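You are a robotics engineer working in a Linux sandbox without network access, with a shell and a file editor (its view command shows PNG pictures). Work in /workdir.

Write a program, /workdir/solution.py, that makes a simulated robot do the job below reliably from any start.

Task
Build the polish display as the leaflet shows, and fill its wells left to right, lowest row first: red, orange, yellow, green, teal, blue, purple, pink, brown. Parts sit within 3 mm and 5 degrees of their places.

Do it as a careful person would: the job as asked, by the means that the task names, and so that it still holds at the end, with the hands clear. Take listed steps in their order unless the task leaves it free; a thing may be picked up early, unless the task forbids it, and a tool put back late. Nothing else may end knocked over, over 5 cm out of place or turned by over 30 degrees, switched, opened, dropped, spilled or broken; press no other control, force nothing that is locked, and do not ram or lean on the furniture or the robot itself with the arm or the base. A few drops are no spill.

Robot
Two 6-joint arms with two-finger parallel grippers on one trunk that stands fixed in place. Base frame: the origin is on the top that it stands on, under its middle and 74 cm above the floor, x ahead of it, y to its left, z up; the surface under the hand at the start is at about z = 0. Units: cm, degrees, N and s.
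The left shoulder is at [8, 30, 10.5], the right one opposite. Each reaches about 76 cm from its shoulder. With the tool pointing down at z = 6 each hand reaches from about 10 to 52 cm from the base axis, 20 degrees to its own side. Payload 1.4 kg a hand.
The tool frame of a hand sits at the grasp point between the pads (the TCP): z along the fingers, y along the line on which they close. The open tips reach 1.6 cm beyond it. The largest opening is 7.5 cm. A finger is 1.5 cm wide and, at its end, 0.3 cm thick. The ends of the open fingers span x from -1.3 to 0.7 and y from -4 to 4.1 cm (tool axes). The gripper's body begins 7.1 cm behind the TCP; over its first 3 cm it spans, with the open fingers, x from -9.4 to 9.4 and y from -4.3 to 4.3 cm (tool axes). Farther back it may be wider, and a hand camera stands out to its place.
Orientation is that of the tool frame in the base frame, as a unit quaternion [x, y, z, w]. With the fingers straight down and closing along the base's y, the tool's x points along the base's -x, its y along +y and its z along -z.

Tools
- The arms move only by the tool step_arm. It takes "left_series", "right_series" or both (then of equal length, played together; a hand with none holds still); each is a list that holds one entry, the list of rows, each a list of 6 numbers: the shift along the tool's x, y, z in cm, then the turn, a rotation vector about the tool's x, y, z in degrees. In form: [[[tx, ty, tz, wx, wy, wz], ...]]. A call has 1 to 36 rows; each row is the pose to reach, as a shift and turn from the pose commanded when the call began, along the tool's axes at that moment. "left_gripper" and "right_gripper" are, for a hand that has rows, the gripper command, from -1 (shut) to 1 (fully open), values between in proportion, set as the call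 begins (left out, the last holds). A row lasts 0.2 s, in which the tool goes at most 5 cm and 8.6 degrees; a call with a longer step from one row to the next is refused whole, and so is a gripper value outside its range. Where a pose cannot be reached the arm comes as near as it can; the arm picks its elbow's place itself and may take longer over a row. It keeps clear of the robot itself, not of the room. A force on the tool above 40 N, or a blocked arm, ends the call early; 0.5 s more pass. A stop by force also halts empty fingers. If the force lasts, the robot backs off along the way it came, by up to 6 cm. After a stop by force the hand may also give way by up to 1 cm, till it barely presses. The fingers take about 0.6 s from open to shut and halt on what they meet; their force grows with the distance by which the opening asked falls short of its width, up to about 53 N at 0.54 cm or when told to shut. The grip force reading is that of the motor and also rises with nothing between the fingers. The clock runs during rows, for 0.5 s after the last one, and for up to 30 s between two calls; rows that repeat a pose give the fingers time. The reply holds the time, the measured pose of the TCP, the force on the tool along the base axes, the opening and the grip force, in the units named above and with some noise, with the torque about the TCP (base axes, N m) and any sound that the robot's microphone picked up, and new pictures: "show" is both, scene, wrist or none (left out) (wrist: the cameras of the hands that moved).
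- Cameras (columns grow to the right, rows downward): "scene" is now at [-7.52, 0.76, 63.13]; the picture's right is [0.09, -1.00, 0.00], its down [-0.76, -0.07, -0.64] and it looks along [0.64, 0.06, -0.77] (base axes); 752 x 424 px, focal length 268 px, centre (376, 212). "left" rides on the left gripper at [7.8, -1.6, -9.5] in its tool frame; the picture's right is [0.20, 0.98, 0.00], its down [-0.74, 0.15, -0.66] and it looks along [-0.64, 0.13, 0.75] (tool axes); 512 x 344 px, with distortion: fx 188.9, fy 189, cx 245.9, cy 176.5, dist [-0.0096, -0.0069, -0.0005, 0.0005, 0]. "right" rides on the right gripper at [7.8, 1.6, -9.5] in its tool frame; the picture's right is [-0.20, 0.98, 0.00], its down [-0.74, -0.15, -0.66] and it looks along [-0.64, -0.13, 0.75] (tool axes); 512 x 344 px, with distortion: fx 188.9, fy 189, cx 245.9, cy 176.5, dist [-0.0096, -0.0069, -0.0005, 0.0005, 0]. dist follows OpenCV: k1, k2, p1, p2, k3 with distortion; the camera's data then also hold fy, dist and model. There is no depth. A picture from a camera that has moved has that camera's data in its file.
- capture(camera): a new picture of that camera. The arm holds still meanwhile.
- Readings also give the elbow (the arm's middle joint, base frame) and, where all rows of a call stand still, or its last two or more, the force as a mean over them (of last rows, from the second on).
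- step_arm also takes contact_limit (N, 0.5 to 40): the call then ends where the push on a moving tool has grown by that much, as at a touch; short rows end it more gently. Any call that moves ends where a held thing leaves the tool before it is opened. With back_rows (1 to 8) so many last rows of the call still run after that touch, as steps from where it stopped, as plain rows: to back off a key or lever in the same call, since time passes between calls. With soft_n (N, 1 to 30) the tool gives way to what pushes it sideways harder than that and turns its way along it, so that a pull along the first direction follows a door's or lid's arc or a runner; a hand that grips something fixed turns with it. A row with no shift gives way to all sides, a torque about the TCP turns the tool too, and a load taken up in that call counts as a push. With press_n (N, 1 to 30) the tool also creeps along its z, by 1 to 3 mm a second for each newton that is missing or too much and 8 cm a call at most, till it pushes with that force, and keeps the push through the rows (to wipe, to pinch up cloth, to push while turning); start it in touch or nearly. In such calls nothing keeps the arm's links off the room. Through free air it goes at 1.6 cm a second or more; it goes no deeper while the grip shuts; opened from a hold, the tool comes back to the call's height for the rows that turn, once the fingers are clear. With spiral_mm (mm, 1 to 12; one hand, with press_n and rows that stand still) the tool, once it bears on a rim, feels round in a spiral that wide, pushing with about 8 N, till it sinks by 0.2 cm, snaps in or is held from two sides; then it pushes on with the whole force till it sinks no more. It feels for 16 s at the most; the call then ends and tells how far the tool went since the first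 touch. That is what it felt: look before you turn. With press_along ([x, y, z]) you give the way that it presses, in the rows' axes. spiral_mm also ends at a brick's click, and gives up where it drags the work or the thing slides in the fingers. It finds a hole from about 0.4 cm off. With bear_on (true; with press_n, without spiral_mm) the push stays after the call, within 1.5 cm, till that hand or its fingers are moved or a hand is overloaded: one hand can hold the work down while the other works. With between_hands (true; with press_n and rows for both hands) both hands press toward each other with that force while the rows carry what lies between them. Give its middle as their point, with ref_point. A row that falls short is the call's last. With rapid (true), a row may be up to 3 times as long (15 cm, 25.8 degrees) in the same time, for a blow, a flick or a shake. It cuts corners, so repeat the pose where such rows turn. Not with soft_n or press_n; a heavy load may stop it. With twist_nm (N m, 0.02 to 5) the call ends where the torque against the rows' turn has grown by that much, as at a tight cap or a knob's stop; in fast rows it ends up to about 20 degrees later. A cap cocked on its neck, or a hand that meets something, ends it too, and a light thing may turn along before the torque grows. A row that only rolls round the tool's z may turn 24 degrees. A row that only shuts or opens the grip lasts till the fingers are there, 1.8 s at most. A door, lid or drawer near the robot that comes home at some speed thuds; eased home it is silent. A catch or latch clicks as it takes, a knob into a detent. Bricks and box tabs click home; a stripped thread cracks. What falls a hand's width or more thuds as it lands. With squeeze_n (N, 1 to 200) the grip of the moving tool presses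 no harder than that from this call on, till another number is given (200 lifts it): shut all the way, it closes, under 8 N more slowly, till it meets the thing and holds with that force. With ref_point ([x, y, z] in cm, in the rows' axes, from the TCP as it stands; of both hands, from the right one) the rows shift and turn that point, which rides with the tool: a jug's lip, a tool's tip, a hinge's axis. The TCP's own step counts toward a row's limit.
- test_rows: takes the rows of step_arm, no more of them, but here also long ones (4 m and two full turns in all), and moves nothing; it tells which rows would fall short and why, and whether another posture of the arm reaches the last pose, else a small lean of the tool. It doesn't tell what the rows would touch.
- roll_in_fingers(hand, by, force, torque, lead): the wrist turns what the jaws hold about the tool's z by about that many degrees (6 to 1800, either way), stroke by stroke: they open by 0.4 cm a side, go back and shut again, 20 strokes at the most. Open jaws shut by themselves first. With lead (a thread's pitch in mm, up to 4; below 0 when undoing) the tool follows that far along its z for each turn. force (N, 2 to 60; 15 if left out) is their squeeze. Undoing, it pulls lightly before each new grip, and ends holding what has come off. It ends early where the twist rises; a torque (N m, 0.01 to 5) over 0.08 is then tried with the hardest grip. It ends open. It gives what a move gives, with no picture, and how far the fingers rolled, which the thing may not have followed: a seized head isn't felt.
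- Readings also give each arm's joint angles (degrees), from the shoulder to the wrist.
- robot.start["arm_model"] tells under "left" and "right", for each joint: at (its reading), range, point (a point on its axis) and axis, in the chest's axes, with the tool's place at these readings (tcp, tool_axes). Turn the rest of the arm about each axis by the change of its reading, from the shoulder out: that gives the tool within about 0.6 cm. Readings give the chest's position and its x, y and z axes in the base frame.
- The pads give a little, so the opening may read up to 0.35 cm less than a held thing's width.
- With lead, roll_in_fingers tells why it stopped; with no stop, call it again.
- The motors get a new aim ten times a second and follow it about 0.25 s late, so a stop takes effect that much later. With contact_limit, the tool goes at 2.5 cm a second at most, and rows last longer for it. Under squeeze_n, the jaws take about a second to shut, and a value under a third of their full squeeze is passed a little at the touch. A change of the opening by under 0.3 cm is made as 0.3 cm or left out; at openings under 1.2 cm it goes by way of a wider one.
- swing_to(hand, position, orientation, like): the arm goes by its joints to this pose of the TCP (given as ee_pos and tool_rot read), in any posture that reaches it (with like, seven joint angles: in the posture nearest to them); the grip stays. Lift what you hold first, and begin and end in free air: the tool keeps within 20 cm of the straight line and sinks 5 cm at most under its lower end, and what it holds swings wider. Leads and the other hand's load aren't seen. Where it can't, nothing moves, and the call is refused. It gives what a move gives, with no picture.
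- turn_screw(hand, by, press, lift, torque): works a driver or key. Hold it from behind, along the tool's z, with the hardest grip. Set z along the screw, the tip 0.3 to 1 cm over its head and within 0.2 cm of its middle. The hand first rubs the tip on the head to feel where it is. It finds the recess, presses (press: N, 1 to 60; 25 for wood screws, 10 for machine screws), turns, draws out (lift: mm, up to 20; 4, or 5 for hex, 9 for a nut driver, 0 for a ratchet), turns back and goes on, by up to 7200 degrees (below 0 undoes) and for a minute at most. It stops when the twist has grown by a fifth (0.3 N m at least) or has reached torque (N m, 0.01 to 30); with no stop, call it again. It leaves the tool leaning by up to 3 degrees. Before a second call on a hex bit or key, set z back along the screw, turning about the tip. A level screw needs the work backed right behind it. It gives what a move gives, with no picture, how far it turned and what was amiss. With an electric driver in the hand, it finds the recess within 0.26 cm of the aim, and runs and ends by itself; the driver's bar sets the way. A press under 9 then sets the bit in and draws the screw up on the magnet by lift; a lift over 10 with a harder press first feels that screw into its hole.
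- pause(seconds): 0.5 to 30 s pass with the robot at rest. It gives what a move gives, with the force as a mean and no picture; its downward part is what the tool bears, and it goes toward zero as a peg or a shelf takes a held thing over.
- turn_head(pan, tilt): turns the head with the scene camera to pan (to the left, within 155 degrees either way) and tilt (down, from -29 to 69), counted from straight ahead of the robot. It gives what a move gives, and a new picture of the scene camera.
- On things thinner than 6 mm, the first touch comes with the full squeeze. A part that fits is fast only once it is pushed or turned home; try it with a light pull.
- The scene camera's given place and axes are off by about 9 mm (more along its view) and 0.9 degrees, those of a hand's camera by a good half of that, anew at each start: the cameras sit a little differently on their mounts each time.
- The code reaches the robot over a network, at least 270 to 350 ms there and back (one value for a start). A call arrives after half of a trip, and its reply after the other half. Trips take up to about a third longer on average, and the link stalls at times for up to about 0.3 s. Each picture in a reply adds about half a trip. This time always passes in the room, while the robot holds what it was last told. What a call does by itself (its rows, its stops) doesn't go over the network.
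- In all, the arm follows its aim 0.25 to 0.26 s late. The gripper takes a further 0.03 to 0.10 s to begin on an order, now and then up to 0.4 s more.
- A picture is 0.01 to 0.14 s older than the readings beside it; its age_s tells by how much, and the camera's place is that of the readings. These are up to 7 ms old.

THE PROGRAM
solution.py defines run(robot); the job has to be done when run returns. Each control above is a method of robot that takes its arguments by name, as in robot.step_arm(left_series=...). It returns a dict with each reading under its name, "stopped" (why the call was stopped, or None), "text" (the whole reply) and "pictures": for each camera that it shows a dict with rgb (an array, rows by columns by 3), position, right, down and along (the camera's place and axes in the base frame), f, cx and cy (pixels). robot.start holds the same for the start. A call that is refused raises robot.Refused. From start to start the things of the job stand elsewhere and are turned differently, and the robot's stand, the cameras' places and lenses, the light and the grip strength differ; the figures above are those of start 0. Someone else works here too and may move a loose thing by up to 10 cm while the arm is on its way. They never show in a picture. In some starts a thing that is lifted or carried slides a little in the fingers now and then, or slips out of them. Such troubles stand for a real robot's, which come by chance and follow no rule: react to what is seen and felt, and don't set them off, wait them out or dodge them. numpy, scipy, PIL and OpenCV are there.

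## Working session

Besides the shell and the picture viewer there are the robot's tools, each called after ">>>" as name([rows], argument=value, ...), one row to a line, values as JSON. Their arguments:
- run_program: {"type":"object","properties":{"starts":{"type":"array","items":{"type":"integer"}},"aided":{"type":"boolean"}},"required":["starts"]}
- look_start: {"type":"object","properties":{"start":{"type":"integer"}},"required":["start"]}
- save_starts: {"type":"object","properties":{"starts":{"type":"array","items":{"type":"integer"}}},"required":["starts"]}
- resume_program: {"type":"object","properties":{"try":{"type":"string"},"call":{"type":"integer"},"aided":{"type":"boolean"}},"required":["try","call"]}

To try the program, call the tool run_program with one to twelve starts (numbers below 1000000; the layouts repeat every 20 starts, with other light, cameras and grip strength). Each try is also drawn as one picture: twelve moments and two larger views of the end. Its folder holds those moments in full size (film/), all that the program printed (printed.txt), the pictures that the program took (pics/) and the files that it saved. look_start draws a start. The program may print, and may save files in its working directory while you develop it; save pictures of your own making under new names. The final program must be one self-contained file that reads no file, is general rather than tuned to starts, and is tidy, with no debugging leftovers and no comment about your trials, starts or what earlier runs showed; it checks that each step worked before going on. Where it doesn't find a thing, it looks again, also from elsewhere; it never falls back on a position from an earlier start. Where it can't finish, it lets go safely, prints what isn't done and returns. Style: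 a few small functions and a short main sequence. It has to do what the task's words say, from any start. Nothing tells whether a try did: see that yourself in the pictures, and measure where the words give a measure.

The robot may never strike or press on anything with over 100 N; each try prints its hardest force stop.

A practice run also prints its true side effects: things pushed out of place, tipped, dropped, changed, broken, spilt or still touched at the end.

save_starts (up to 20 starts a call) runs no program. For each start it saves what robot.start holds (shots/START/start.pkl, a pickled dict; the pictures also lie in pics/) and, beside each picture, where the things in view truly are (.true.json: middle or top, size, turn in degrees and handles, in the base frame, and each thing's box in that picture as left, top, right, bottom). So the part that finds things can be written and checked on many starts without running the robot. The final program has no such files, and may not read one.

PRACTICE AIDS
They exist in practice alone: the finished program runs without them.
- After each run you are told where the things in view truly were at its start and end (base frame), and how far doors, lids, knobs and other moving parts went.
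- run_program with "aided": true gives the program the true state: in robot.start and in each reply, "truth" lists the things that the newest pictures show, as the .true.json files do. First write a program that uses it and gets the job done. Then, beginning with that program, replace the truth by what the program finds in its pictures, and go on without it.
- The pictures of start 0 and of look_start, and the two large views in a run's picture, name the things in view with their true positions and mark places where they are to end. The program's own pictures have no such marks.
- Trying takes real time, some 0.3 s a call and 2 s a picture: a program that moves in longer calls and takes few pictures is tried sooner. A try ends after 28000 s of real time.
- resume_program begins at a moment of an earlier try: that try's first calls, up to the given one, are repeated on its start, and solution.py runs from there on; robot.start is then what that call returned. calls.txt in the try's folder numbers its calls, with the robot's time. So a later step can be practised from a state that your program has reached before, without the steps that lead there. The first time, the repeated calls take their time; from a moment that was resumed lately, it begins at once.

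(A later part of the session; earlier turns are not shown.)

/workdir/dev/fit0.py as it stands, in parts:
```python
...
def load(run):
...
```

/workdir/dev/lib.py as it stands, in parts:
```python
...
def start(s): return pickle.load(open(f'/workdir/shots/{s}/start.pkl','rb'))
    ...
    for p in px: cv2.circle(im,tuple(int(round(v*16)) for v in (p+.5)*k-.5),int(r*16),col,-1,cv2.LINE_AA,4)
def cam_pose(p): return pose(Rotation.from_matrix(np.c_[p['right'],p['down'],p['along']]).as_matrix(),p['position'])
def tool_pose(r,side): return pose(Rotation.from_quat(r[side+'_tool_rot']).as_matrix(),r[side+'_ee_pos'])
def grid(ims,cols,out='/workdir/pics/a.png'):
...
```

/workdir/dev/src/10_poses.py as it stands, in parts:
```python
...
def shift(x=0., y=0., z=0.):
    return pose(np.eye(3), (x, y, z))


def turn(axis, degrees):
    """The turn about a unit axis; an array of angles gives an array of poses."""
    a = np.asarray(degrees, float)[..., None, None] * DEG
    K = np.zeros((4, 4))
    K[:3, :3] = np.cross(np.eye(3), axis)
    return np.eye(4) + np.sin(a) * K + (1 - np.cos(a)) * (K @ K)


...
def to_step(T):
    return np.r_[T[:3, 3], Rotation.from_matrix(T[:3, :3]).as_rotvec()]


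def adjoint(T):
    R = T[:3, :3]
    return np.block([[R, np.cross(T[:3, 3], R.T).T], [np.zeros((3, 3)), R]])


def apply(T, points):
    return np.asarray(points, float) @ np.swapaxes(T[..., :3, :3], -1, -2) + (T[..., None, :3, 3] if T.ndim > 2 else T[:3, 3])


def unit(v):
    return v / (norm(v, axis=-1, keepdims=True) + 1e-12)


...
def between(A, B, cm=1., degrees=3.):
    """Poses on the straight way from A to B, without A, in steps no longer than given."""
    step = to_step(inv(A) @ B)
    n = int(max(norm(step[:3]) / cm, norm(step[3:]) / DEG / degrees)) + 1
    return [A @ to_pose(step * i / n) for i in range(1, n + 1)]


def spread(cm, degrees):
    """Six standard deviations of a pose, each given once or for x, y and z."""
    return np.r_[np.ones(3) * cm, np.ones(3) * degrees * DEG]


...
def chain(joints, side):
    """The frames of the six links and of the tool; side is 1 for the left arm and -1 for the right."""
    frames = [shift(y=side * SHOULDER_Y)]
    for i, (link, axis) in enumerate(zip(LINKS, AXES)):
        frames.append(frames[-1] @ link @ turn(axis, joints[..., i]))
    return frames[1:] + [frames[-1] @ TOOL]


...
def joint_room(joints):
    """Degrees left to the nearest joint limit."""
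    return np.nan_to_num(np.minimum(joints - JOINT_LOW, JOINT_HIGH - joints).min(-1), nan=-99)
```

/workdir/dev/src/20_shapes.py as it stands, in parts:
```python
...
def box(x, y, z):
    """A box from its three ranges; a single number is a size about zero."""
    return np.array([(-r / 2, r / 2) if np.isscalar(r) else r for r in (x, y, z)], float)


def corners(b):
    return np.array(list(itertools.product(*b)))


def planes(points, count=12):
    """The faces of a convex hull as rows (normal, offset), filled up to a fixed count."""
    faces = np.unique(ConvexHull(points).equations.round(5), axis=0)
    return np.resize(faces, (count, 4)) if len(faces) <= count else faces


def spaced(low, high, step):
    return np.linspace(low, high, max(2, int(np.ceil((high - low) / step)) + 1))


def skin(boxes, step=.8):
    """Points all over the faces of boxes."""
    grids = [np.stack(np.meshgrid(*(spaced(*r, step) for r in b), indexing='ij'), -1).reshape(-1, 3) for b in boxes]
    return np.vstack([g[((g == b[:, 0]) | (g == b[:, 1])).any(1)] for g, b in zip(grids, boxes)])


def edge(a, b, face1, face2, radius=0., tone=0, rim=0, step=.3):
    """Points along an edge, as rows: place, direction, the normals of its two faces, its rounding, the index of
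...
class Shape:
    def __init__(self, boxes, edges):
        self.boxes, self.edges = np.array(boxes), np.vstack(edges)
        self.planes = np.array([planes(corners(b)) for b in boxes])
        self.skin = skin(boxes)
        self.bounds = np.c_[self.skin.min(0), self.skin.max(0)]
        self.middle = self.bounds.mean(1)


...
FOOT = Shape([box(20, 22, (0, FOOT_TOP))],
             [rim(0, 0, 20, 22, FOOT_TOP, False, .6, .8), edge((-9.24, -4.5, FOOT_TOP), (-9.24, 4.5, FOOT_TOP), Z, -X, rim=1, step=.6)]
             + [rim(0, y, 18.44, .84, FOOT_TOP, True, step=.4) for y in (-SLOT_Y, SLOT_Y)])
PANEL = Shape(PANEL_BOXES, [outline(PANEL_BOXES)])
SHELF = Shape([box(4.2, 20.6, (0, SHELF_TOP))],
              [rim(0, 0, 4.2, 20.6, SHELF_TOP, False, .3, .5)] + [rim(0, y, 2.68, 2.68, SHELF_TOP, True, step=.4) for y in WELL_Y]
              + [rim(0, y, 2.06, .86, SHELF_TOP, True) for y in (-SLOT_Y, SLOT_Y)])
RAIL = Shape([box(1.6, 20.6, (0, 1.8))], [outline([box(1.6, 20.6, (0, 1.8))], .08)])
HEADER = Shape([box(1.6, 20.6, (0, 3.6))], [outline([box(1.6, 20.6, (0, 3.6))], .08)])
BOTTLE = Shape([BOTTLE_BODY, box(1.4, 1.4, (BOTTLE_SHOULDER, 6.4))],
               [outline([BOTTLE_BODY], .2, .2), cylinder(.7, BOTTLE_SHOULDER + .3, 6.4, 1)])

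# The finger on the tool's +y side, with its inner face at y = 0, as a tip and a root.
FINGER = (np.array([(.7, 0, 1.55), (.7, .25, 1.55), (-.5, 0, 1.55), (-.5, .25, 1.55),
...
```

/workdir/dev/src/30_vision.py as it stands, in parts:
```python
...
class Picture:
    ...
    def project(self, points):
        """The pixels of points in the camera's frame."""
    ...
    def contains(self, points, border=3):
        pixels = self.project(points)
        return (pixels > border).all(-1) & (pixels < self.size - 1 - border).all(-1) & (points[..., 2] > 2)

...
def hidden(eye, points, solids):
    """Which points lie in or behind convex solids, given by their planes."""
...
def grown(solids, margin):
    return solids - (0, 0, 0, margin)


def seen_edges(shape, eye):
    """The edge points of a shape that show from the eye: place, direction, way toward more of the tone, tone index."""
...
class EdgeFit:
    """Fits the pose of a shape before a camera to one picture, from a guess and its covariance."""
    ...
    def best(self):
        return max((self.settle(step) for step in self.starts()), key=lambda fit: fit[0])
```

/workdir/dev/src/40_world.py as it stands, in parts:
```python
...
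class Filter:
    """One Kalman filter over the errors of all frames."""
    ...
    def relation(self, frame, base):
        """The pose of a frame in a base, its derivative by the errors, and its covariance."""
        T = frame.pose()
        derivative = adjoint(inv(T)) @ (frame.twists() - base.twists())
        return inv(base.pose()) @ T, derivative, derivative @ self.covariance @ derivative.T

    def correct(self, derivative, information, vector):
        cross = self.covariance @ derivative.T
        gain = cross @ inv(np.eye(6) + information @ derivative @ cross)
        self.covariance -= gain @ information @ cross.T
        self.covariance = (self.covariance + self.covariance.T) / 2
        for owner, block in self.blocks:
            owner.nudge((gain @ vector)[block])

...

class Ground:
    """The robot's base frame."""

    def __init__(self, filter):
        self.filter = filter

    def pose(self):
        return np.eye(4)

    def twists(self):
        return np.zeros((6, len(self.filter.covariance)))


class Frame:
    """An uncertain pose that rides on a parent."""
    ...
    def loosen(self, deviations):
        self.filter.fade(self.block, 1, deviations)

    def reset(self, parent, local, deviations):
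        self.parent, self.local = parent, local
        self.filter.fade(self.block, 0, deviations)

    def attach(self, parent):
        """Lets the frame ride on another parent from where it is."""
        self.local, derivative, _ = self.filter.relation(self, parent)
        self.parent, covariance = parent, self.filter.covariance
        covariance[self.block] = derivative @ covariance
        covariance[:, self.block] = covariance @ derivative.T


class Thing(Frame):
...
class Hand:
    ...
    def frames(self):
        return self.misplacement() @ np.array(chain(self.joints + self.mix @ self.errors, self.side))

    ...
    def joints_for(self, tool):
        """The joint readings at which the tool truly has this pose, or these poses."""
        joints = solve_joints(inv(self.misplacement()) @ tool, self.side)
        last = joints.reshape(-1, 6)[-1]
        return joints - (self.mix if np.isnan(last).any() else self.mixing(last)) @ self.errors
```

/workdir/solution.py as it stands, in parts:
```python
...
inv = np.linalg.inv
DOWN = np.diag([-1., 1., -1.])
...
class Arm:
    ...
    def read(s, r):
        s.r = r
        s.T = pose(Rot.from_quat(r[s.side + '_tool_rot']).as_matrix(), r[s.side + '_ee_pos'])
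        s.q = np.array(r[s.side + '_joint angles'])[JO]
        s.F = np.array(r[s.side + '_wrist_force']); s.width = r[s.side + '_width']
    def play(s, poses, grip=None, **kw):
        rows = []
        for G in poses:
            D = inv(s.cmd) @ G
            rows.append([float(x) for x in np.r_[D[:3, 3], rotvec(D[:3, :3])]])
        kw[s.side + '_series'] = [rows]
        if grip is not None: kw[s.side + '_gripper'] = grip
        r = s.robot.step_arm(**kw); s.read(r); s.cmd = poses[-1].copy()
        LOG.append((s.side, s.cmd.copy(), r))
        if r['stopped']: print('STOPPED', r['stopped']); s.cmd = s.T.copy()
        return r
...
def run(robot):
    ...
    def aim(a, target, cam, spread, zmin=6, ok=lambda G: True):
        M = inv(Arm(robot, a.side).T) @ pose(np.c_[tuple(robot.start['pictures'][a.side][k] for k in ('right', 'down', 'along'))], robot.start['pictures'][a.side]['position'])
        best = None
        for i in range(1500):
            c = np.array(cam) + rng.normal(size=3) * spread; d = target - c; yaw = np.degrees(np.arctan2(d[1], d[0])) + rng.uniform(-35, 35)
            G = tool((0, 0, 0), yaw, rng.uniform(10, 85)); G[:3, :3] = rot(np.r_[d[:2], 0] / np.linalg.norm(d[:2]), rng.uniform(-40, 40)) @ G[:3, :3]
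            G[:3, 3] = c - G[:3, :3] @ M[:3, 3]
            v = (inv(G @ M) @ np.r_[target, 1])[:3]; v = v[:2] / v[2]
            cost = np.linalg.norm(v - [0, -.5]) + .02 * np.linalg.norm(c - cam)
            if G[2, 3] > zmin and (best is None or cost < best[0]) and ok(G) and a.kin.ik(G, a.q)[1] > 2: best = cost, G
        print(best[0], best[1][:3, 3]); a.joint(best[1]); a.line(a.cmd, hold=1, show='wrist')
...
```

```bash
cd /workdir
python3 - <<'E'
import re
s=open('/workdir/dev/src/20_shapes.py').read()
s=s.replace('''def planes(points, count=12):
    """The faces of a convex hull as rows (normal, offset), filled up to a fixed count."""
    faces = np.unique(ConvexHull(points).equations.round(5), axis=0)
    return np.resize(faces, (count, 4)) if len(faces) <= count else faces
''','''def planes(points):
    """The six faces of a box or wedge with these corners, as rows (normal, offset)."""
    return np.unique(ConvexHull(points).equations.round(4), axis=0)
''')
i=s.index('# The finger on the tool')
s=s[:i]+'''# The finger on the tool's +y side, with its inner face at y = 0: its sections from tip to root, each as z, the
# far and the near x, and the inner and the outer y; and the line that its camera sees around it.
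FINGER_SECTIONS = np.array([(1.55, -.6, .6, 0, .27), (-1.2, -3.3, .6, 0, .75), (-5, -8, .7, .3, 2.4), (-7.1, -9.4, .7, .3, 2.4)])
FINGER_LINE = np.array([(-3.27, .1, -1.5), (-.6, 0, 1.55), (.6, 0, 1.52), (.6, .27, 1.52), (.6, .75, -1.17), (.6, 2, -4.2)])
FULL_OPENING = 7.5


def finger_edges(opening):
    """The outline of both fingers, in the form that seen_edges() gives."""
    inward = ((1, 1, -1), (0, 1, -1), -Z, -Y, -Y)
    rows = np.vstack([edge(a, b, way, (0, 0, 0), step=.2)[:, :10] for a, b, way in zip(FINGER_LINE, FINGER_LINE[1:], inward)])
    rows[:, 1] += opening / 2
    return np.vstack([rows, rows * np.r_[np.tile((1, -1, 1), 3), 1]])


class Body:
    """A moving part of the robot: solids that hide and block, and balls (middle, radius) that may bump."""

    def __init__(self, solids, balls):
        self.planes, self.balls = np.array([planes(points) for points in solids]), np.array(balls, float)


def finger(side):
    def section(z, far, near, inner, outer, step):
        return [(x, side * y, z, 0) for x in spaced(far, near, step) for y in spaced(inner, outer, step)]
    pairs = list(zip(FINGER_SECTIONS, FINGER_SECTIONS[1:]))
    return Body([np.array(section(*a, 99) + section(*b, 99))[:, :3] for a, b in pairs],
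                [ball for a, b in pairs for cut in np.linspace(a, b, 4) for ball in section(*cut, .8 if a[0] > 0 else 1.3)])


def rods(*specs):
    """A body of rods, each given by its two ends and its radius."""
    return Body([corners(np.c_[np.minimum(a, b) - r, np.maximum(a, b) + r]) for a, b, r in specs],
                [(*p, r) for a, b, r in specs for p in np.linspace(a, b, int(1.5 * norm(np.subtract(b, a)) / r) + 1)])


FINGERS = {1: finger(1), -1: finger(-1)}
PALM_BOX = box((-9.4, .7), 9.4, (-10, -6.1))
PALM = Body([corners(PALM_BOX)], np.pad(skin([PALM_BOX], 1.3), ((0, 0), (0, 1))))
CAMERA_MOUNT = {s: pose(Rotation.from_matrix([(.2025 * s, -.7391, -.6424), (.9793, .1525 * s, .1333 * s), (0, -.656, .7547)]).as_matrix(),
                        (7.78, -1.615 * s, -9.5)) for s in (1, -1)}
CAMERA_BODY = {s: rods(((8.7, -1.8 * s, -10.5), (8.7, -1.8 * s, -10.5), 1.8), ((0, -s, -11.7), (7, -s, -11.7), 1.2)) for s in (1, -1)}
# The links, by the index of their frame in chain().
LINK_BODIES = {0: rods(((0, 0, -7), (0, 0, 0), 5.5)), 1: rods(((0, 0, 2), (0, 0, UPPER_ARM), 4.5)), 2: rods(((0, 0, .7), (FOREARM, 0, .7), 4.2)),
               3: rods(((4, 0, -WRIST), (7, 0, -WRIST), 3.6)), 5: rods(((0, 0, 1), (0, 0, -5), 3.2))}
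'''
s=s.replace("        self.skin = skin(boxes)\n        self.bounds = np.c_[self.skin.min(0), self.skin.max(0)]","        self.balls = np.pad(skin(boxes), ((0, 0), (0, 1)))\n        self.bounds = np.c_[self.boxes[..., 0].min(0), self.boxes[..., 1].max(0)]")
open('/workdir/dev/src/20_shapes.py','w').write(s)
s=open('/workdir/dev/src/40_world.py').read()
s=s.replace('''class Ground:
    """The robot's base frame."""

    def __init__(self, filter):
        self.filter = filter

    def pose(self):
        return np.eye(4)
''','''class Known:
    """A frame whose pose in the robot's base frame is not in doubt."""

    def __init__(self, filter):
        self.filter, self.place = filter, np.eye(4)

    def pose(self):
        return self.place
''')
open('/workdir/dev/src/40_world.py','w').write(s)
E
cat > dev/src/50_robot.py <<'E'
# ---------------------------------------------------------------- the robot and what it sees

class Arm(Hand):
    def __init__(self, world, name, side):
        super().__init__(world.ground, side)
        self.world, self.name, self.held = world, name, None
        self.mount = Frame(self, CAMERA_MOUNT[side], spread(.38, .4))
        self.camera = Frame(self.mount, np.eye(4), spread(0, 0))

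    def read(self, reply):
        self.take(pose(Rotation.from_quat(reply[self.name + '_tool_rot']).as_matrix(), reply[self.name + '_ee_pos']))
        self.opening, self.force = reply[self.name + '_width'], np.array(reply[self.name + '_wrist_force'])

    def hand_bodies(self, tool, opening):
        """The parts of the hand with their poses."""
        return [(FINGERS[s], tool @ shift(y=s * opening / 2)) for s in (1, -1)] + [(PALM, tool), (CAMERA_BODY[self.side], tool)]

    def bodies(self, frames, opening):
        return self.hand_bodies(frames[6], opening) + [(body, frames[k]) for k, body in LINK_BODIES.items()]

    def solids(self):
        return np.vstack([body.planes @ inv(T) for body, T in self.bodies(self.frames(), self.opening)])

    def step(self, moves, opening=None, **options):
        """Plays poses given relative to the commanded one."""
        rows = [(to_step(T) / spread(1, 1)).tolist() for T in moves]
        if opening is not None:
            options[self.name + '_gripper'] = float(np.clip(2 * opening / FULL_OPENING - 1, -1, 1))
        return self.world.take(self.world.robot.step_arm(**{self.name + '_series': [rows]}, **options))

    def follow(self, tools, **options):
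        """Takes the tool through true poses."""
        readings = chain(self.joints_for(np.array(tools)), self.side)[6]
        return self.step(inv(self.reading) @ readings, **options)


class World:
    def __init__(self, robot):
        self.robot, self.filter, self.things = robot, Filter(), []
        self.ground, self.neck = Known(self.filter), Known(self.filter)
        self.head = Frame(self.neck, np.eye(4), spread((.5, .5, .8), .6))
        self.left, self.right = self.arms = Arm(self, 'left', 1), Arm(self, 'right', -1)
        self.take(robot.start)

    def take(self, reply):
        """Takes in the readings and pictures of a reply."""
        self.pictures = {}
        for arm in self.arms:
            if arm.name + '_ee_pos' in reply:
                arm.read(reply)
            if arm.name in reply['pictures']:
                arm.camera.reset(arm.mount, np.eye(4), spread(.02, .07))
                self.pictures[arm] = Picture(reply['pictures'][arm.name], arm.camera)
        if 'scene' in reply['pictures']:
            data = reply['pictures']['scene']
            self.neck.place = pose(Rotation.from_matrix(np.c_[data['right'], data['down'], data['along']]).as_matrix(), data['position'])
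            self.pictures[self.head] = Picture(data, self.head)
        return reply

    def other(self, arm):
        return self.right if arm is self.left else self.left

    def fit(self, picture, frame, edges, tones, least=.55):
        """Finds edges that ride on a frame in the picture and corrects the estimate; gives the share found."""
        guess, derivative, covariance = self.filter.relation(frame, picture.camera)
        fit = EdgeFit(picture, edges, tones, guess, covariance)
        share, information, vector, step = fit.best()
        if share > least:
            # However many edges there are, blur and shading leave a bias of some tenths of a pixel.
            middle = edges[:, :3].mean(0)
            bias = norm(apply(guess, middle)) * .2 / picture.focal[0]
            lever = adjoint(shift(*middle))
            floor = lever @ np.diag(spread(bias, bias / norm(edges[:, :3].std(0)) / DEG) ** 2) @ lever.T
            soften = inv(np.eye(6) + information @ floor)
            self.filter.correct(derivative, soften @ information, soften @ vector)
        return share

    def edges_in_view(self, picture, thing):
        T, camera = thing.pose(), picture.camera.pose()
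        edges = seen_edges(thing.shape, apply(inv(T), camera[:3, 3]))
        edges = edges[picture.contains(apply(inv(camera) @ T, edges[:, :3]))]
        solids = [grown(other.solids(), -.05 if other.parent is not self.ground else .1) for other in self.things if other is not thing]
        for arm in self.arms:
            own = picture.camera is arm.camera
            solids.append(grown(np.delete(arm.solids(), (7, 8), 0), .1) if own else grown(arm.solids(), .4))
        return edges[~hidden(camera[:3, 3], apply(T, edges[:, :3]), np.vstack(solids))]

    def observe(self, things):
        """Fits things to the newest pictures; gives the best share of its edges found for each that was in view."""
        shares = {}
        for thing in things:
            for picture in self.pictures.values():
                edges = self.edges_in_view(picture, thing)
                if len(edges) >= 15:
                    shares[thing] = max(shares.get(thing, 0), self.fit(picture, thing, edges, thing.tones))
        return shares

    def look(self, arms, things):
        """Takes pictures with the hands' cameras, once the arms have come to rest, and fits things to them."""
        self.take(self.robot.step_arm(**{arm.name + '_series': [[[0.] * 6] * 2] for arm in arms}, show='wrist'))
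        return self.observe(things)

    def calibrate(self, arm):
        """Finds how the hand's camera sits, from the open fingers in its newest picture."""
        return self.fit(self.pictures[arm], arm, finger_edges(arm.opening), ('black',), .8)
E
cat > dev/x_common.py <<'E'
# ---- dev only
import pickle, time
np.set_printoptions(precision=2,suppress=True,linewidth=170)
KIND={'marble display foot':('foot',FOOT,('white',)),'stepped side panel':('panel',PANEL,('black',)),'white display shelf':('shelf',SHELF,('white',)),'gold front rail':('rail',RAIL,('gold',))}
def true_pose(t,shape):
    if shape is BOTTLE and t['tilt']>45: return None
    return shift(*t['centre'])@turn(Z,t['yaw']+90)@shift(z=-t['size'][2]/2)
def truth_list(reply):
    T=reply['truth']
    return T
def things_from_truth(w,items):
    out={}
    for t in items:
        if t['name'] in KIND: name,shape,tones=KIND[t['name']]
        elif 'bottle' in t['name']: name=t['name'].split()[1]; shape=BOTTLE; tones=(name,'gold')
        elif 'header' in t['name']: name,shape,tones='header',HEADER,('pink',)
        else: continue
        T=true_pose(t,shape)
        if T is None: continue
        th=Thing(name,shape,tones,w.ground,T,spread((.1,.1,.03),(.1,.1,.6))); w.things.append(th); out.setdefault(name,[]).append(th)
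    return out
DBG=[0]
_fit=World.fit
def dbg_fit(self,picture,frame,edges,tones,least=.55):
    g0=inv(picture.camera.pose())@frame.pose()
    share=_fit(self,picture,frame,edges,tones,least)
    g1=inv(picture.camera.pose())@frame.pose()
    picture.__dict__.setdefault('marks',[]).append((getattr(frame,'name','?'),share,picture.project(apply(g0,edges[:,:3])),picture.project(apply(g1,edges[:,:3]))))
    return share
World.fit=dbg_fit
def dump(w,tag=''):
    for key,p in w.pictures.items():
        k=3; im=cv2.resize((255*(np.clip(p.rgb[...,::-1],0,255)/255.)**.7).astype(np.uint8),None,fx=k,fy=k,interpolation=cv2.INTER_CUBIC)
        for name,share,a,b in getattr(p,'marks',[]):
            for px,col in ((b,(0,0,255) if share>.55 else (255,0,255)),):
                for q in px: cv2.circle(im,tuple(int(round(v*16)) for v in (q+.5)*k-.5),14,col,-1,cv2.LINE_AA,4)
        if key is not w.head: im=cv2.rotate(im,cv2.ROTATE_180)
        nm='%03d_%s_%s'%(DBG[0],getattr(key,'name','scene'),tag)
        cv2.putText(im,nm+' '+' '.join('%s %.2f'%m[:2] for m in getattr(p,'marks',[])),(5,25),0,.8,(0,160,0),2)
        cv2.imwrite('d'+nm+'.jpg',im)
    DBG[0]+=1
def tool(p,yaw=0,pitch=0): return shift(*p)@turn(Z,yaw)@turn(Y,-pitch)@DOWN
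def jmove(arm,G,**kw):
    q0=arm.joints; q1=arm.joints_for(G); assert joint_room(q1)>0,(q1,G)
    for n in range(1,37):
        P=chain(np.linspace(q0,q1,n+1),arm.side)[6]
        if all(gap(a,b)[0]<3.5 and gap(a,b)[1]<7 for a,b in zip(P,P[1:])): break
    return arm.step(inv(arm.reading)@P[1:],**kw)
def line(arm,G,cm=1.5,**kw): return arm.follow(between(arm.pose(),G,cm,4),**kw)
def rel(w,a,b,want=np.eye(4)):
    T,_,C=w.filter.relation(a,b); return '%s +- %s'%(to_step(inv(want)@T)/spread(1,1),np.sqrt(np.diag(C))/spread(1,1))
def view(arm,target,cam,sp=1.5,zmin=6,ok=lambda G:True,rng=np.random.default_rng(0)):
    M=CAMERA_MOUNT[arm.side]; best=None; target=np.array(target,float)
    for i in range(1500):
        c=np.array(cam)+rng.normal(size=3)*sp; d=target-c; yaw=np.degrees(np.arctan2(d[1],d[0]))+rng.uniform(-35,35)
        G=turn(unit(np.r_[d[:2],0]),rng.uniform(-40,40))@tool((0,0,0),yaw,rng.uniform(-10,85)); G[:3,3]=c-G[:3,:3]@M[:3,3]
        v=apply(inv(G@M),target); cost=norm(v[:2]/v[2]-[0,-.5])+.03*norm(c-cam)
        if G[2,3]>zmin and (best is None or cost<best[0]) and ok(G) and joint_room(arm.joints_for(G))>3: best=cost,G
    return best[1]
E
cat > dev/build.sh <<'E'
#!/bin/bash
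# build.sh [extra files] -> solution.py
cd /workdir; cat dev/src/*.py "$@" > solution.py; python3 -c "import ast;ast.parse(open('solution.py').read())"
E
chmod +x dev/build.sh
python3 - <<'E'
import pickle
exec(open('/workdir/dev/lib.py').read())
st,LOG=pickle.load(open('/workdir/runs/005_start0/log.pkl','rb'))
print(type(st['truth']), st['truth'].keys() if isinstance(st['truth'],dict) else st['truth'][:2])
print(str(st['truth'])[:600])
print([b.planes.shape for b in (FINGERS[1],PALM,CAMERA_BODY[1],*LINK_BODIES.values())],[len(b.balls) for b in (FINGERS[1],PALM,CAMERA_BODY[1],*LINK_BODIES.values(),PANEL,SHELF,BOTTLE)])
E
```

```text
<class 'list'> [{'name': 'marble display foot', 'centre': [34.3, 9.0, 0.9], 'size': [22.0, 20.0, 1.8], 'yaw': -90.0, 'tilt': 0, 'foot_top_z': [0.0, 1.8]}, {'name': 'stepped side panel', 'centre': [30.6, 47.5, 11.0], 'size': [0.8, 18.4, 20.1], 'yaw': -94.0, 'tilt': 0, 'foot_top_z': [0.9, 21.0]}]
[{'name': 'marble display foot', 'centre': [34.3, 9.0, 0.9], 'size': [22.0, 20.0, 1.8], 'yaw': -90.0, 'tilt': 0, 'foot_top_z': [0.0, 1.8]}, {'name': 'stepped side panel', 'centre': [30.6, 47.5, 11.0], 'size': [0.8, 18.4, 20.1], 'yaw': -94.0, 'tilt': 0, 'foot_top_z': [0.9, 21.0]}, {'name': 'stepped side panel', 'centre': [30.3, 42.1, 11.0], 'size': [0.8, 18.4, 20.1], 'yaw': -94.0, 'tilt': 0, 'foot_top_z': [0.9, 21.0]}, {'name': 'white display shelf', 'centre': [29.3, 27.0, 1.6], 'size': [20.6, 4.2, 1.6], 'yaw': -4.0, 'tilt': 0, 'foot_top_z': [0.8, 2.4]}, {'name': 'square red gel bottle', 'centr
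[(3, 6, 4), (1, 6, 4), (2, 6, 4), (1, 6, 4), (1, 6, 4), (1, 6, 4), (1, 6, 4), (1, 6, 4)] [206, 226, 10, 2, 9, 10, 2, 3, 836, 442, 140]
```

```bash
cd /workdir; cat > dev/x1.py <<'E'
def run(robot):
    w=World(robot); L,R=w.arms
    th=things_from_truth(w,robot.start['truth']); foot=th['foot'][0]; panels=sorted(th['panel'],key=lambda t:t.pose()[1,3]); P=panels[0]
    print([w.calibrate(a) for a in w.arms])
    print({t.name:round(s,2) for t,s in w.observe(w.things).items()}); dump(w)
    def look(arms,things,tag=''):
        s=w.look(arms,things); dump(w,tag); print(DBG[0]-1,tag,{t.name:round(v,2) for t,v in s.items()})
    jmove(L,tool((36,24,18),0,20)); look([L],w.things)
    jmove(L,view(L,(34,9,2),(22,12,20),zmin=12)); jmove(R,view(R,(34,4,2),(30,-14,16),zmin=12)); look([L,R],w.things)
    jmove(L,view(L,(30,42,8),(24,24,20),zmin=14,ok=lambda G:G[1,3]<34)); look([L],w.things)
    print('panel in hand',rel(w,P,L))
    grip=tool((2.7,0,7.5),0,40)
    jmove(L,tool((22,28,24),0,40))
    jmove(L,P.pose()@grip@shift(z=-12),opening=3.); look([L],w.things)
    line(L,P.pose()@grip@shift(z=-6)); look([L],w.things); print('grip',rel(w,L,P,grip))
    line(L,P.pose()@grip@shift(z=-3)); look([L],[P]); print('grip',rel(w,L,P,grip))
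    line(L,P.pose()@grip); look([L],[P]); print('grip',rel(w,L,P,grip))
    r=L.step([np.eye(4)]*2,opening=0); print(r['text'])
    P.loosen(spread(.1,1)); look([L],[P],'shut'); print('grip',rel(w,L,P,grip))
    P.attach(L); L.held=P
    line(L,shift(z=4)@L.pose(),cm=1); P.loosen(spread(.1,1)); look([L],[P],'lift'); print('grip',rel(w,L,P,grip),L.force)
    seat=shift(0,-SLOT_Y,SLOT_FLOOR)
    def goal(T): return foot.pose()@T@inv(P.local)
    line(L,shift(z=3)@L.pose(),cm=1); jmove(L,goal(shift(z=6)@seat)); P.loosen(spread(.1,1));look([L,R],[foot,P]); print(rel(w,P,foot,shift(z=6)@seat))
    for h in (3,1.6,1.6,1.6,1.6,1.6):
        line(L,goal(shift(z=h)@seat)); look([L,R],[foot,P]); print(rel(w,P,foot,shift(z=h)@seat),L.force)
    down=inv(L.pose())[:3,:3]@-Z
    r=L.step([shift(*(down*d)) for d in np.arange(.2,2,.2)],contact_limit=8); print(r['text']); look([L,R],[foot,P],'down'); print(rel(w,P,foot,seat),L.force)
    print(L.errors,R.errors)
E
dev/build.sh dev/x_common.py dev/x1.py
```

```text
(no output)
```

>>> run_program(starts=[0], aided=true)

```text
start 0: the program ran to its end; ended at 64 s after 37 calls; force stops 0; side effects: riser cheek1 is still touched; picture: runs/007_start0/film.png
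truly, at the start (base frame, cm): marble display foot middle [34.3, 9.0, 0.9], turned -90.0 degrees; stepped side panel middle [30.6, 47.5, 11.0], turned -94.0 degrees; stepped side panel middle [30.3, 42.1, 11.0], turned -94.0 degrees; white display shelf middle [29.3, 27.0, 1.6], turned -4.0 degrees; square red gel bottle middle [37.3, -24.2, 4.0], turned -90.0 degrees; square orange gel bottle middle [30.6, -31.0, 4.0], turned -173.0 degrees; square yellow gel bottle middle [49.8, -25.0, 4.0], turned 151.0 degrees; white display shelf middle [37.3, -10.0, 1.6], turned 0.0 degrees; square green gel bottle middle [39.4, -30.3, 4.0], turned -123.0 degrees; square teal gel bottle middle [16.5, -13.1, 3.2], turned -173.0 degrees; square blue gel bottle middle [42.5, -24.2, 4.0], turned -90.0 degrees; white display shelf middle [39.1, -17.8, 1.6], turned 2.0 degrees; square purple gel bottle middle [53.3, -38.4, 1.3], turned -118.0 degrees; square pink gel bottle middle [32.1, -24.2, 4.0], turned -90.0 degrees; square brown gel bottle middle [24.7, -20.2, 4.0], turned 47.0 degrees; gold front rail middle [29.7, 32.5, 1.7], turned -4.0 degrees
truly, at the end (base frame, cm): marble display foot middle [34.3, 9.0, 0.9], turned -90.0 degrees; stepped side panel middle [30.6, 47.5, 11.0], turned -94.0 degrees; stepped side panel middle [36.3, 4.3, 17.0], turned -90.0 degrees; white display shelf middle [29.3, 27.0, 1.6], turned -4.0 degrees; square red gel bottle middle [37.3, -24.2, 4.0], turned -90.0 degrees; square orange gel bottle middle [30.6, -31.0, 4.0], turned -173.0 degrees; square yellow gel bottle middle [49.8, -25.0, 4.0], turned 151.0 degrees; white display shelf middle [37.3, -10.0, 1.6], turned 0.0 degrees; square green gel bottle middle [39.4, -30.3, 4.0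], turned -123.0 degrees; square teal gel bottle middle [16.5, -13.1, 3.2], turned -173.0 degrees; square blue gel bottle middle [42.5, -24.2, 4.0], turned -90.0 degrees; white display shelf middle [39.1, -17.8, 1.6], turned 2.0 degrees; square purple gel bottle middle [53.3, -38.4, 1.3], turned -118.0 degrees; square pink gel bottle middle [32.1, -24.2, 4.0], turned -90.0 degrees; square brown gel bottle middle [24.7, -20.2, 4.0], turned 47.0 degrees; gold front rail middle [29.7, 32.5, 1.7], turned -4.0 degrees
50.1]
8 shut {'panel': np.float64(0.74)}
grip [ 0.04 -0.01  0.08 -0.09  0.18 -0.22] +- [0.05 0.04 0.06 0.22 0.38 0.3 ]
9 lift {'panel': np.float64(0.64)}
grip [-0.05  0.04  0.16 -1.42 -0.3   0.11] +- [0.05 0.04 0.05 0.22 0.41 0.3 ] [-0.2 -0.1 -1.6]
10  {'foot': np.float64(0.91), 'panel': np.float64(0.74)}
[1.63 4.67 0.54 2.18 2.23 0.7 ] +- [0.04 0.03 0.03 0.18 0.21 0.19]
11  {'foot': np.float64(0.92), 'panel': np.float64(0.77)}
[1.65 4.68 3.54 2.17 2.17 0.67] +- [0.03 0.02 0.02 0.13 0.16 0.15] [ 0.   2.3 -1.4]
12  {'foot': np.float64(0.92), 'panel': np.float64(0.78)}
[1.65 4.68 4.94 2.17 2.14 0.66] +- [0.03 0.02 0.02 0.11 0.14 0.13] [-0.2  2.5 -1.6]
13  {'foot': np.float64(0.91), 'panel': np.float64(0.78)}
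[1.65 4.68 4.94 2.16 2.12 0.65] +- [0.02 0.02 0.02 0.1  0.12 0.11] [ 0.8  3.3 -0.6]
14  {'foot': np.float64(0.91), 'panel': np.float64(0.77)}
[1.65 4.69 4.94 2.15 2.1  0.64] +- [0.02 0.02 0.01 0.09 0.11 0.1 ] [0.8 0.9 0. ]
15  {'foot': np.float64(0.91), 'panel': np.float64(0.78)}
[1.65 4.69 4.94 2.15 2.08 0.63] +- [0.02 0.02 0.01 0.08 0.11 0.09] [-0.4  2.4 -0.4]
16  {'foot': np.float64(0.92), 'panel': np.float64(0.77)}
[1.65 4.68 4.94 2.14 2.07 0.63] +- [0.02 0.02 0.01 0.08 0.1  0.09] [ 1.8  2.5 -0.7]
clock: 62.8
left_ee_pos: [38.98, 4.55, 14.0]
left_tool_rot: [0.021, 0.95, 0.012, 0.31]
left_wrist_force: [3.2, -0.4, 0.7]
left_torque: [-0.05, -0.03, -0.03]
left_width: 0.77
left_finger_force: 53.2
left_joint angles: [44.0, 14.3, 0.0, 88.4, 50.0, 114.7, 35.4]
left_elbow: [12.09, 24.09, 36.11]
left hand out of reach, approached as far as the arm can: row 3 (row 3: the arm would meet the other arm; short by 0.3 cm and 0.0 degrees)
right_ee_pos: [31.69, -3.46, 14.25]
right_tool_rot: [-0.649, 0.685, 0.182, 0.277]
right_wrist_force: [-0.6, -1.3, 0.3]
right_torque: [-0.08, 0.03, -0.05]
right_width: 7.5
right_finger_force: 0.1
right_joint angles: [40.5, -1.2, 0.0, 106.6, 41.7, 68.3, -39.9]
right_elbow: [7.1, -29.08, 36.91]
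left joints allow a turn about the tool's z of: [0.0, -80.0]
chest position: [0.0, -0.0, 10.52]
chest axes: [[1.0, 0.0, 0.0], [0.0, 1.0, 0.0], [0.0, 0.0, 1.0]]
head pan, tilt: [5.1, 50.1]
17 down {'foot': np.float64(0.93), 'panel': np.float64(0.78)}
[1.74 4.55 6.37 1.91 1.81 0.54] +- [0.02 0.02 0.02 0.08 0.1  0.09] [3.2 0.1 1.1]
[-0.57 -0.06 -0.43 -0.86  2.06  2.36  0.    0.02  0.15  0.17  0.64  0.99  0.19 -0.03  0.    0.04  0.08  0.03] [-0.39 -0.44 -0.47  0.49  1.4   3.32  0.    0.02  0.18  0.23  0.64  1.   -0.08  0.01  0.04  0.01 -0.11 -0.01]
```

```bash
cd /workdir; cat > dev/sh.py <<'E'
import sys,cv2,numpy as np,glob
# sh.py rundir cols scale prefix[:x0,y0,x1,y1] ...
run,cols,scale=glob.glob('/workdir/runs/'+sys.argv[1]+'*')[0],int(sys.argv[2]),float(sys.argv[3]); ims=[]
for a in sys.argv[4:]:
    pat,*crop=a.split(':')
    for f in sorted(glob.glob(run+'/'+pat+'*')):
        im=cv2.imread(f)
        if crop: x0,y0,x1,y1=map(int,crop[0].split(',')); im=im[y0:y1,x0:x1]
        ims.append(cv2.resize(im,None,fx=scale,fy=scale,interpolation=cv2.INTER_AREA if scale<1 else cv2.INTER_CUBIC))
h=max(i.shape[0] for i in ims); w=max(i.shape[1] for i in ims)
ims=[cv2.copyMakeBorder(i,0,h-i.shape[0],0,w-i.shape[1],0) for i in ims]
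while len(ims)%cols: ims.append(ims[0]*0)
cv2.imwrite('/workdir/pics/a.png',np.vstack([np.hstack(ims[i:i+cols]) for i in range(0,len(ims),cols)]))
E
head -12 runs/007_start0/printed.txt | sed 's/np.float64//g'; python3 dev/sh.py 007 2 .55 d003 d004 d010
```

```text
[(0.9866226582676443), (0.9169375271115189)]
{'foot': (0.93), 'panel': (0.33), 'shelf': (1.0), 'red': (0.51), 'orange': (0.83), 'yellow': (0.96), 'green': (0.56), 'teal': (0.58), 'blue': (0.61), 'pink': (0.62), 'brown': (0.69), 'rail': (0.58)}
1  {'foot': (0.91), 'panel': (0.52), 'shelf': (1.0), 'rail': (0.24)}
2  {'foot': (0.93), 'panel': (0.15), 'shelf': (0.98), 'red': (0.19), 'yellow': (0.63), 'blue': (0.65), 'rail': (0.89)}
3  {'panel': (0.64)}
panel in hand [   7.31    0.28   18.2    70.03 -119.65  -40.78] +- [0.08 0.07 0.06 0.2  0.24 0.33]
4  {'foot': (0.92), 'panel': (0.66), 'shelf': (1.0), 'rail': (0.7)}
5  {'foot': (0.96), 'panel': (0.85), 'shelf': (1.0), 'rail': (0.75)}
grip [-0.11 -0.1  -6.02  0.02 -0.23  0.01] +- [0.05 0.04 0.05 0.17 0.18 0.28]
6  {'panel': (0.82)}
grip [ 0.    0.03 -3.07  0.18  0.08  0.02] +- [0.05 0.04 0.05 0.16 0.19 0.28]
7  {'panel': (0.81)}
```

View /workdir/pics/a.png

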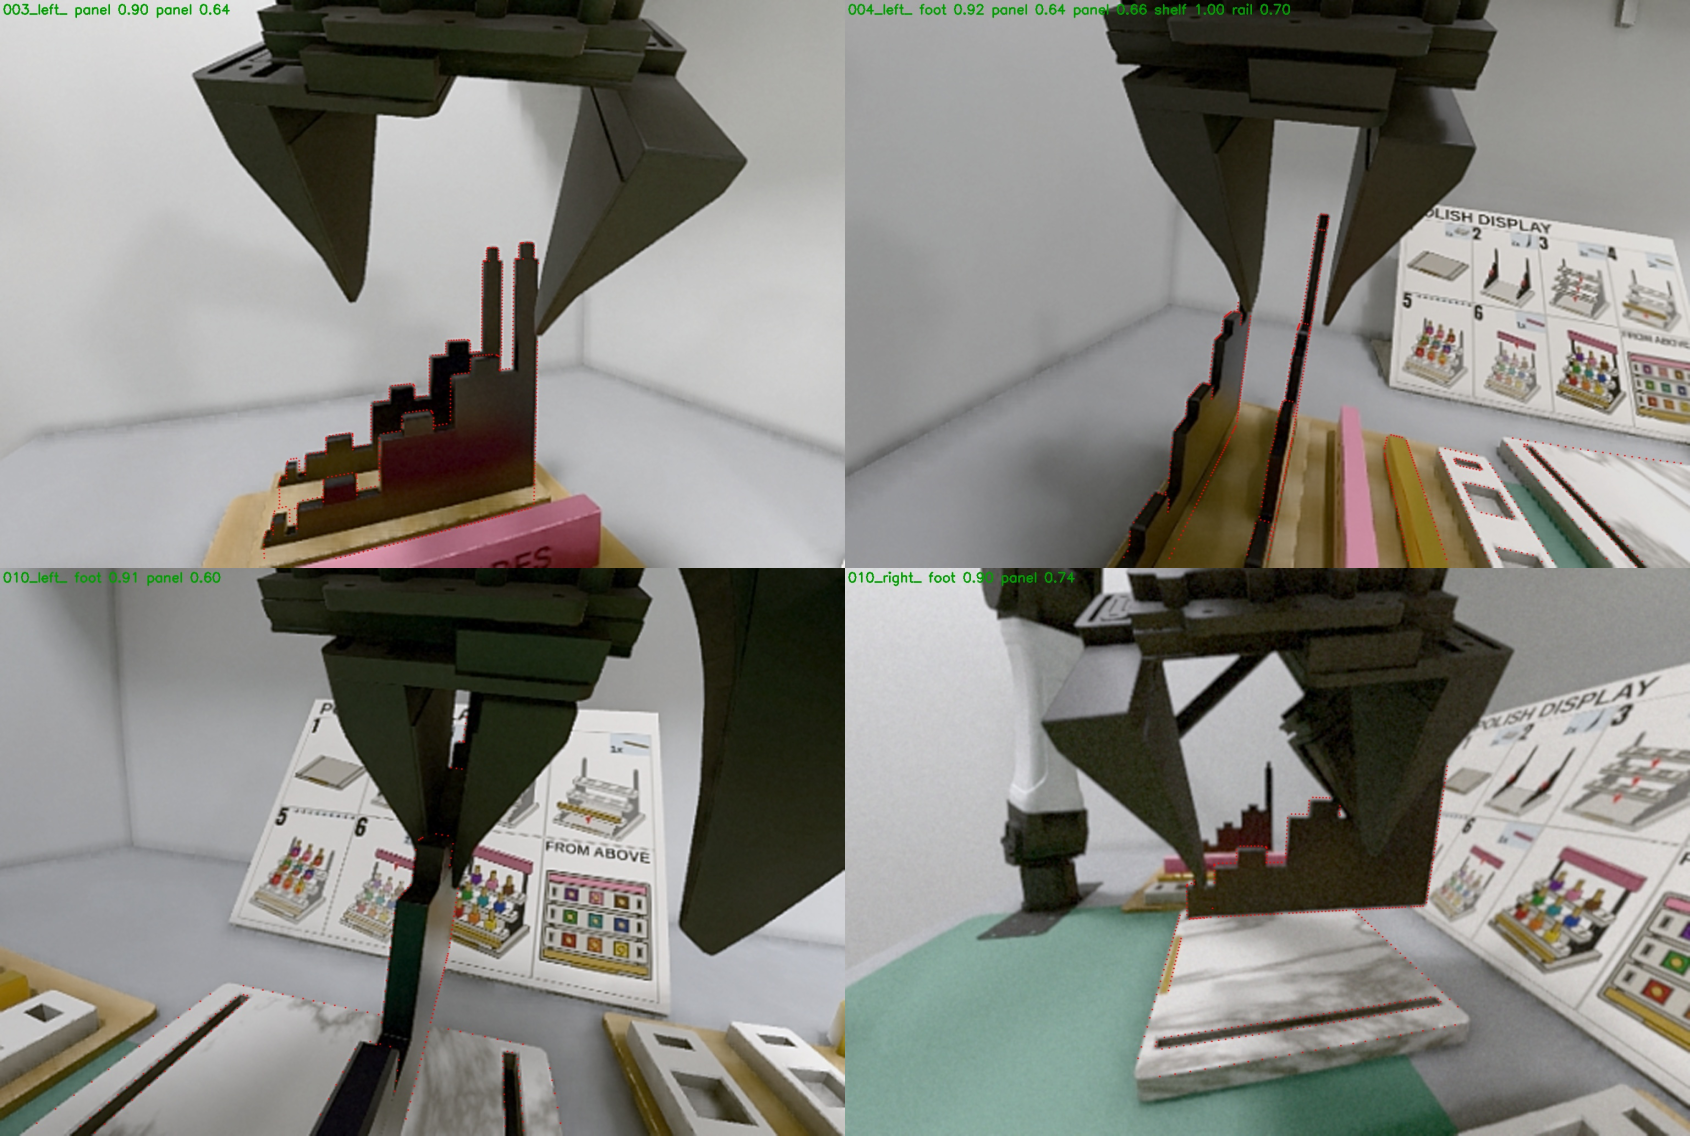

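```bash
cd /workdir; cat >> dev/x_common.py <<'E'
FITS=[]
def dbg_fit2(self,picture,frame,edges,tones,least=.55):
    share=dbg_fit(self,picture,frame,edges,tones,least)
    if share>least and hasattr(frame,'shape'):
        T,_,C=self.filter.relation(frame,picture.camera); FITS.append((picture.data,frame.name,tones,T,C,edges))
    return share
World.fit=dbg_fit2
_pi=Picture.__init__
def _pinit(self,data,camera): _pi(self,data,camera); self.data=data
Picture.__init__=_pinit
def save_fits(): pickle.dump(FITS,open('fits.pkl','wb'))
def brief(r,arm): return 'stopped=%s F=%s w=%s %s'%(r['stopped'],arm.force,arm.opening,[l for l in r['text'].split('\n') if not l.startswith(('left_','right_','chest','head','clock','left joints','right joints'))])
def looker(w):
    def look(arms,things,tag=''):
        s=w.look(arms,things); dump(w,tag); print(DBG[0]-1,tag,' '.join('%s %.2f'%(t.name,v) for t,v in s.items()))
    return look
E
cat > dev/x1.py <<'E'
def run(robot):
    w=World(robot); L,R=w.arms; look=looker(w)
    th=things_from_truth(w,robot.start['truth']); foot=th['foot'][0]; panels=sorted(th['panel'],key=lambda t:t.pose()[1,3])
    print([w.calibrate(a) for a in w.arms]); w.observe(w.things)
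    jmove(L,tool((36,24,18),0,20)); look([L],w.things)
    jmove(R,view(R,(34,0,2),(30,-20,18),zmin=12,ok=lambda G:G[1,3]<-13)); look([L,R],w.things)
    jmove(L,view(L,(30,42,8),(24,24,20),zmin=14,ok=lambda G:G[1,3]<34)); look([L],w.things)
    for P,y in zip(panels,(-SLOT_Y,SLOT_Y)):
        grip=tool((2.7,0,7.5),0,40)
        jmove(L,tool((22,28,26),0,40))
        jmove(L,P.pose()@grip@shift(z=-12),opening=3.); look([L],w.things)
        line(L,P.pose()@grip@shift(z=-4)); look([L],[P])
        line(L,P.pose()@grip)
        r=L.step([np.eye(4)]*2,opening=0)
        P.loosen(spread(.1,1)); look([L],[P],'shut'); print('grip',rel(w,L,P,grip))
        P.attach(L); L.held=P
        line(L,shift(z=7)@L.pose(),cm=1); P.loosen(spread(.1,1)); look([L],[P],'lift'); print('grip',rel(w,L,P,grip),L.force)
        seat=shift(0,y,SLOT_FLOOR)
        def goal(T): return foot.pose()@T@inv(P.local)
        jmove(L,goal(shift(z=6)@seat)); P.loosen(spread(.1,1));look([L,R],[foot,P]); print(rel(w,P,foot,shift(z=6)@seat))
        for h in (3,1.6,1.6,1.6,1.6):
            line(L,goal(shift(z=h)@seat)); look([L,R],[foot,P]); print(rel(w,P,foot,shift(z=h)@seat),L.force)
        down=inv(L.pose())[:3,:3]@-Z
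        r=L.step([shift(*(down*d)) for d in np.arange(.2,2,.2)],contact_limit=8); print(brief(r,L)); look([L,R],[foot,P],'down'); print(rel(w,P,foot,seat),L.force)
        r=L.step([np.eye(4)]*5,press_n=12,spiral_mm=3,press_along=down.tolist()); print(brief(r,L));P.loosen(spread(.05,.5)); look([L,R],[foot,P],'spiral'); print(rel(w,P,foot,seat),L.force)
        L.step([np.eye(4)]*2,opening=3); P.attach(foot); P.loosen(spread(.1,1)); L.held=None
        line(L,L.pose()@shift(z=-10)); look([L,R],[foot,P],'free'); print(rel(w,P,foot,seat),L.force)
    save_fits()
E
dev/build.sh dev/x_common.py dev/x1.py
```

```text
(no output)
```

>>> run_program(starts=[0], aided=true)

```text
start 0: the program ran to its end; ended at 142 s after 64 calls; force stops 0; side effects: none; picture: runs/008_start0/film.png
truly, at the start (base frame, cm): marble display foot middle [34.3, 9.0, 0.9], turned -90.0 degrees; stepped side panel middle [30.6, 47.5, 11.0], turned -94.0 degrees; stepped side panel middle [30.3, 42.1, 11.0], turned -94.0 degrees; white display shelf middle [29.3, 27.0, 1.6], turned -4.0 degrees; square red gel bottle middle [37.3, -24.2, 4.0], turned -90.0 degrees; square orange gel bottle middle [30.6, -31.0, 4.0], turned -173.0 degrees; square yellow gel bottle middle [49.8, -25.0, 4.0], turned 151.0 degrees; white display shelf middle [37.3, -10.0, 1.6], turned 0.0 degrees; square green gel bottle middle [39.4, -30.3, 4.0], turned -123.0 degrees; square teal gel bottle middle [16.5, -13.1, 3.2], turned -173.0 degrees; square blue gel bottle middle [42.5, -24.2, 4.0], turned -90.0 degrees; white display shelf middle [39.1, -17.8, 1.6], turned 2.0 degrees; square purple gel bottle middle [53.3, -38.4, 1.3], turned -118.0 degrees; square pink gel bottle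 middle [32.1, -24.2, 4.0], turned -90.0 degrees; square brown gel bottle middle [24.7, -20.2, 4.0], turned 47.0 degrees; gold front rail middle [29.7, 32.5, 1.7], turned -4.0 degrees
truly, at the end (base frame, cm): marble display foot middle [34.3, 9.0, 0.9], turned -90.0 degrees; stepped side panel middle [33.5, 27.5, 3.1], turned -93.0 degrees; stepped side panel middle [34.6, 0.2, 11.2], turned -90.0 degrees; white display shelf middle [29.3, 26.9, 1.6], turned -4.0 degrees; square red gel bottle middle [37.3, -24.2, 4.0], turned -90.0 degrees; square orange gel bottle middle [30.6, -31.0, 4.0], turned -173.0 degrees; square yellow gel bottle middle [49.8, -25.0, 4.0], turned 151.0 degrees; white display shelf middle [37.3, -10.0, 1.6], turned 0.0 degrees; square green gel bottle middle [39.4, -30.3, 4.0], turned -123.0 degrees; square teal gel bottle middle [16.5, -13.1, 3.2], turned -173.0 degrees; square blue gel bottle middle [42.5, -24.2, 4.0], turned -90.0 degrees; white display shelf middle [39.1, -17.8, 1.6], turned 2.0 degrees; square purple gel bottle middle [53.3, -38.4, 1.3], turned -118.0 degrees; square pink gel bottle middle [32.1, -24.2, 4.0], turned -90.0 degrees; square brown gel bottle middle [24.7, -20.2, 4.0], turned 47.0 degrees; gold front rail middle [29.7, 32.5, 1.7], turned -4.0 degrees
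ce on the tool changed by as much as was asked; the commanded pose now lies on the row's line, as far along as the tool got"]
13 down foot 0.82 panel 0.88
[-0.13  0.18  1.04  0.03 -0.11 -0.43] +- [0.04 0.03 0.03 0.16 0.15 0.15] [-2.2  3.5  0.1]
stopped=None F=[0.6 0.6 5.6] w=0.77 ["left hand out of reach, approached as far as the arm can: row 5 (row 5: the arm would meet the robot's body; short by 0.0 cm and 0.0 degrees)", 'the left tool went since the first touch: [0.25, 0.02, -0.88]']
14 spiral foot 0.78 panel 0.39
[ 0.35  0.07 -0.   -0.57 -2.24  0.57] +- [0.07 0.07 0.06 0.53 0.52 0.53] [-0.7  1.6  4.5]
15 free foot 0.73 panel 0.72
[-0.23  0.07  0.23  1.66  1.86  1.17] +- [0.06 0.05 0.05 0.24 0.27 0.24] [ 2.1 -4.6  2. ]
16  foot 0.97 panel 0.79 shelf 1.00 rail 0.80
17  panel 0.84
18 shut panel 0.76
grip [ 0.08  0.01  0.07  0.6   0.42 -0.37] +- [0.05 0.04 0.06 0.2  0.39 0.29]
19 lift panel 0.64
grip [ 0.07  0.01  0.1   0.69  0.45 -0.33] +- [0.05 0.04 0.06 0.19 0.43 0.3 ] [-0.8 -2.  -2.7]
20  foot 0.85 panel 0.70
[-0.04  0.32  0.15  0.63  0.18 -0.44] +- [0.07 0.1  0.06 0.99 0.56 0.95]
21  foot 0.84 panel 0.69
[-0.01  0.18 -0.17  0.44  0.41  0.56] +- [0.05 0.09 0.06 0.95 0.42 0.71] [1.3 0.3 0.2]
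22  foot 0.73 panel 0.58
[ 0.05 -0.01 -0.05 -0.05  0.26  0.76] +- [0.05 0.09 0.05 0.89 0.35 0.6 ] [ 0.5 -0.1  0.2]
23  foot 0.74 panel 0.61
[ 0.01 -0.03 -0.06 -0.13  0.18  0.03] +- [0.05 0.09 0.05 0.85 0.31 0.54] [-0.6 -0.1 -0.7]
24  foot 0.74 panel 0.67
[-0.02 -0.14 -0.06 -0.16 -0.02  0.12] +- [0.04 0.09 0.04 0.82 0.28 0.49] [ 1.6  1.  -1.7]
25  foot 0.74 panel 0.50
[ 0.05 -0.04 -0.03 -0.1  -0.16  0.27] +- [0.04 0.09 0.04 0.82 0.28 0.5 ] [ 0.2  0.2 -1.2]
stopped=stopped in row 5 (left hand): the force on the tool changed by as much as was asked; the commanded pose now lies on the row's line, as far along as the tool got F=[-1.   0.2 -0.3] w=0.77 ["stopped in row 5 (left hand): the force on the tool changed by as much as was asked; the commanded pose now lies on the row's line, as far along as the tool got"]
26 down foot 0.91 panel 0.87
[-0.08  0.03  1.02  0.08 -0.03  0.43] +- [0.05 0.08 0.05 0.79 0.26 0.46] [-1.6  0.7  0.6]
stopped=None F=[-0.5  1.2  4.6] w=0.77 ['the left tool went since the first touch: [-0.07, -0.02, -0.02]']
27 spiral foot 0.90 panel 0.52
[ 0.21 -0.46  0.65 -2.25 -3.72  2.32] +- [0.09 0.11 0.08 0.94 0.58 0.69] [-0.5  1.4  5.5]
28 free foot 0.83 panel 0.17
[-2.67  0.7  -0.6   0.17  2.22  1.86] +- [0.14 0.15 0.13 1.37 1.15 1.22] [-0.2  1.1 -1.4]
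```

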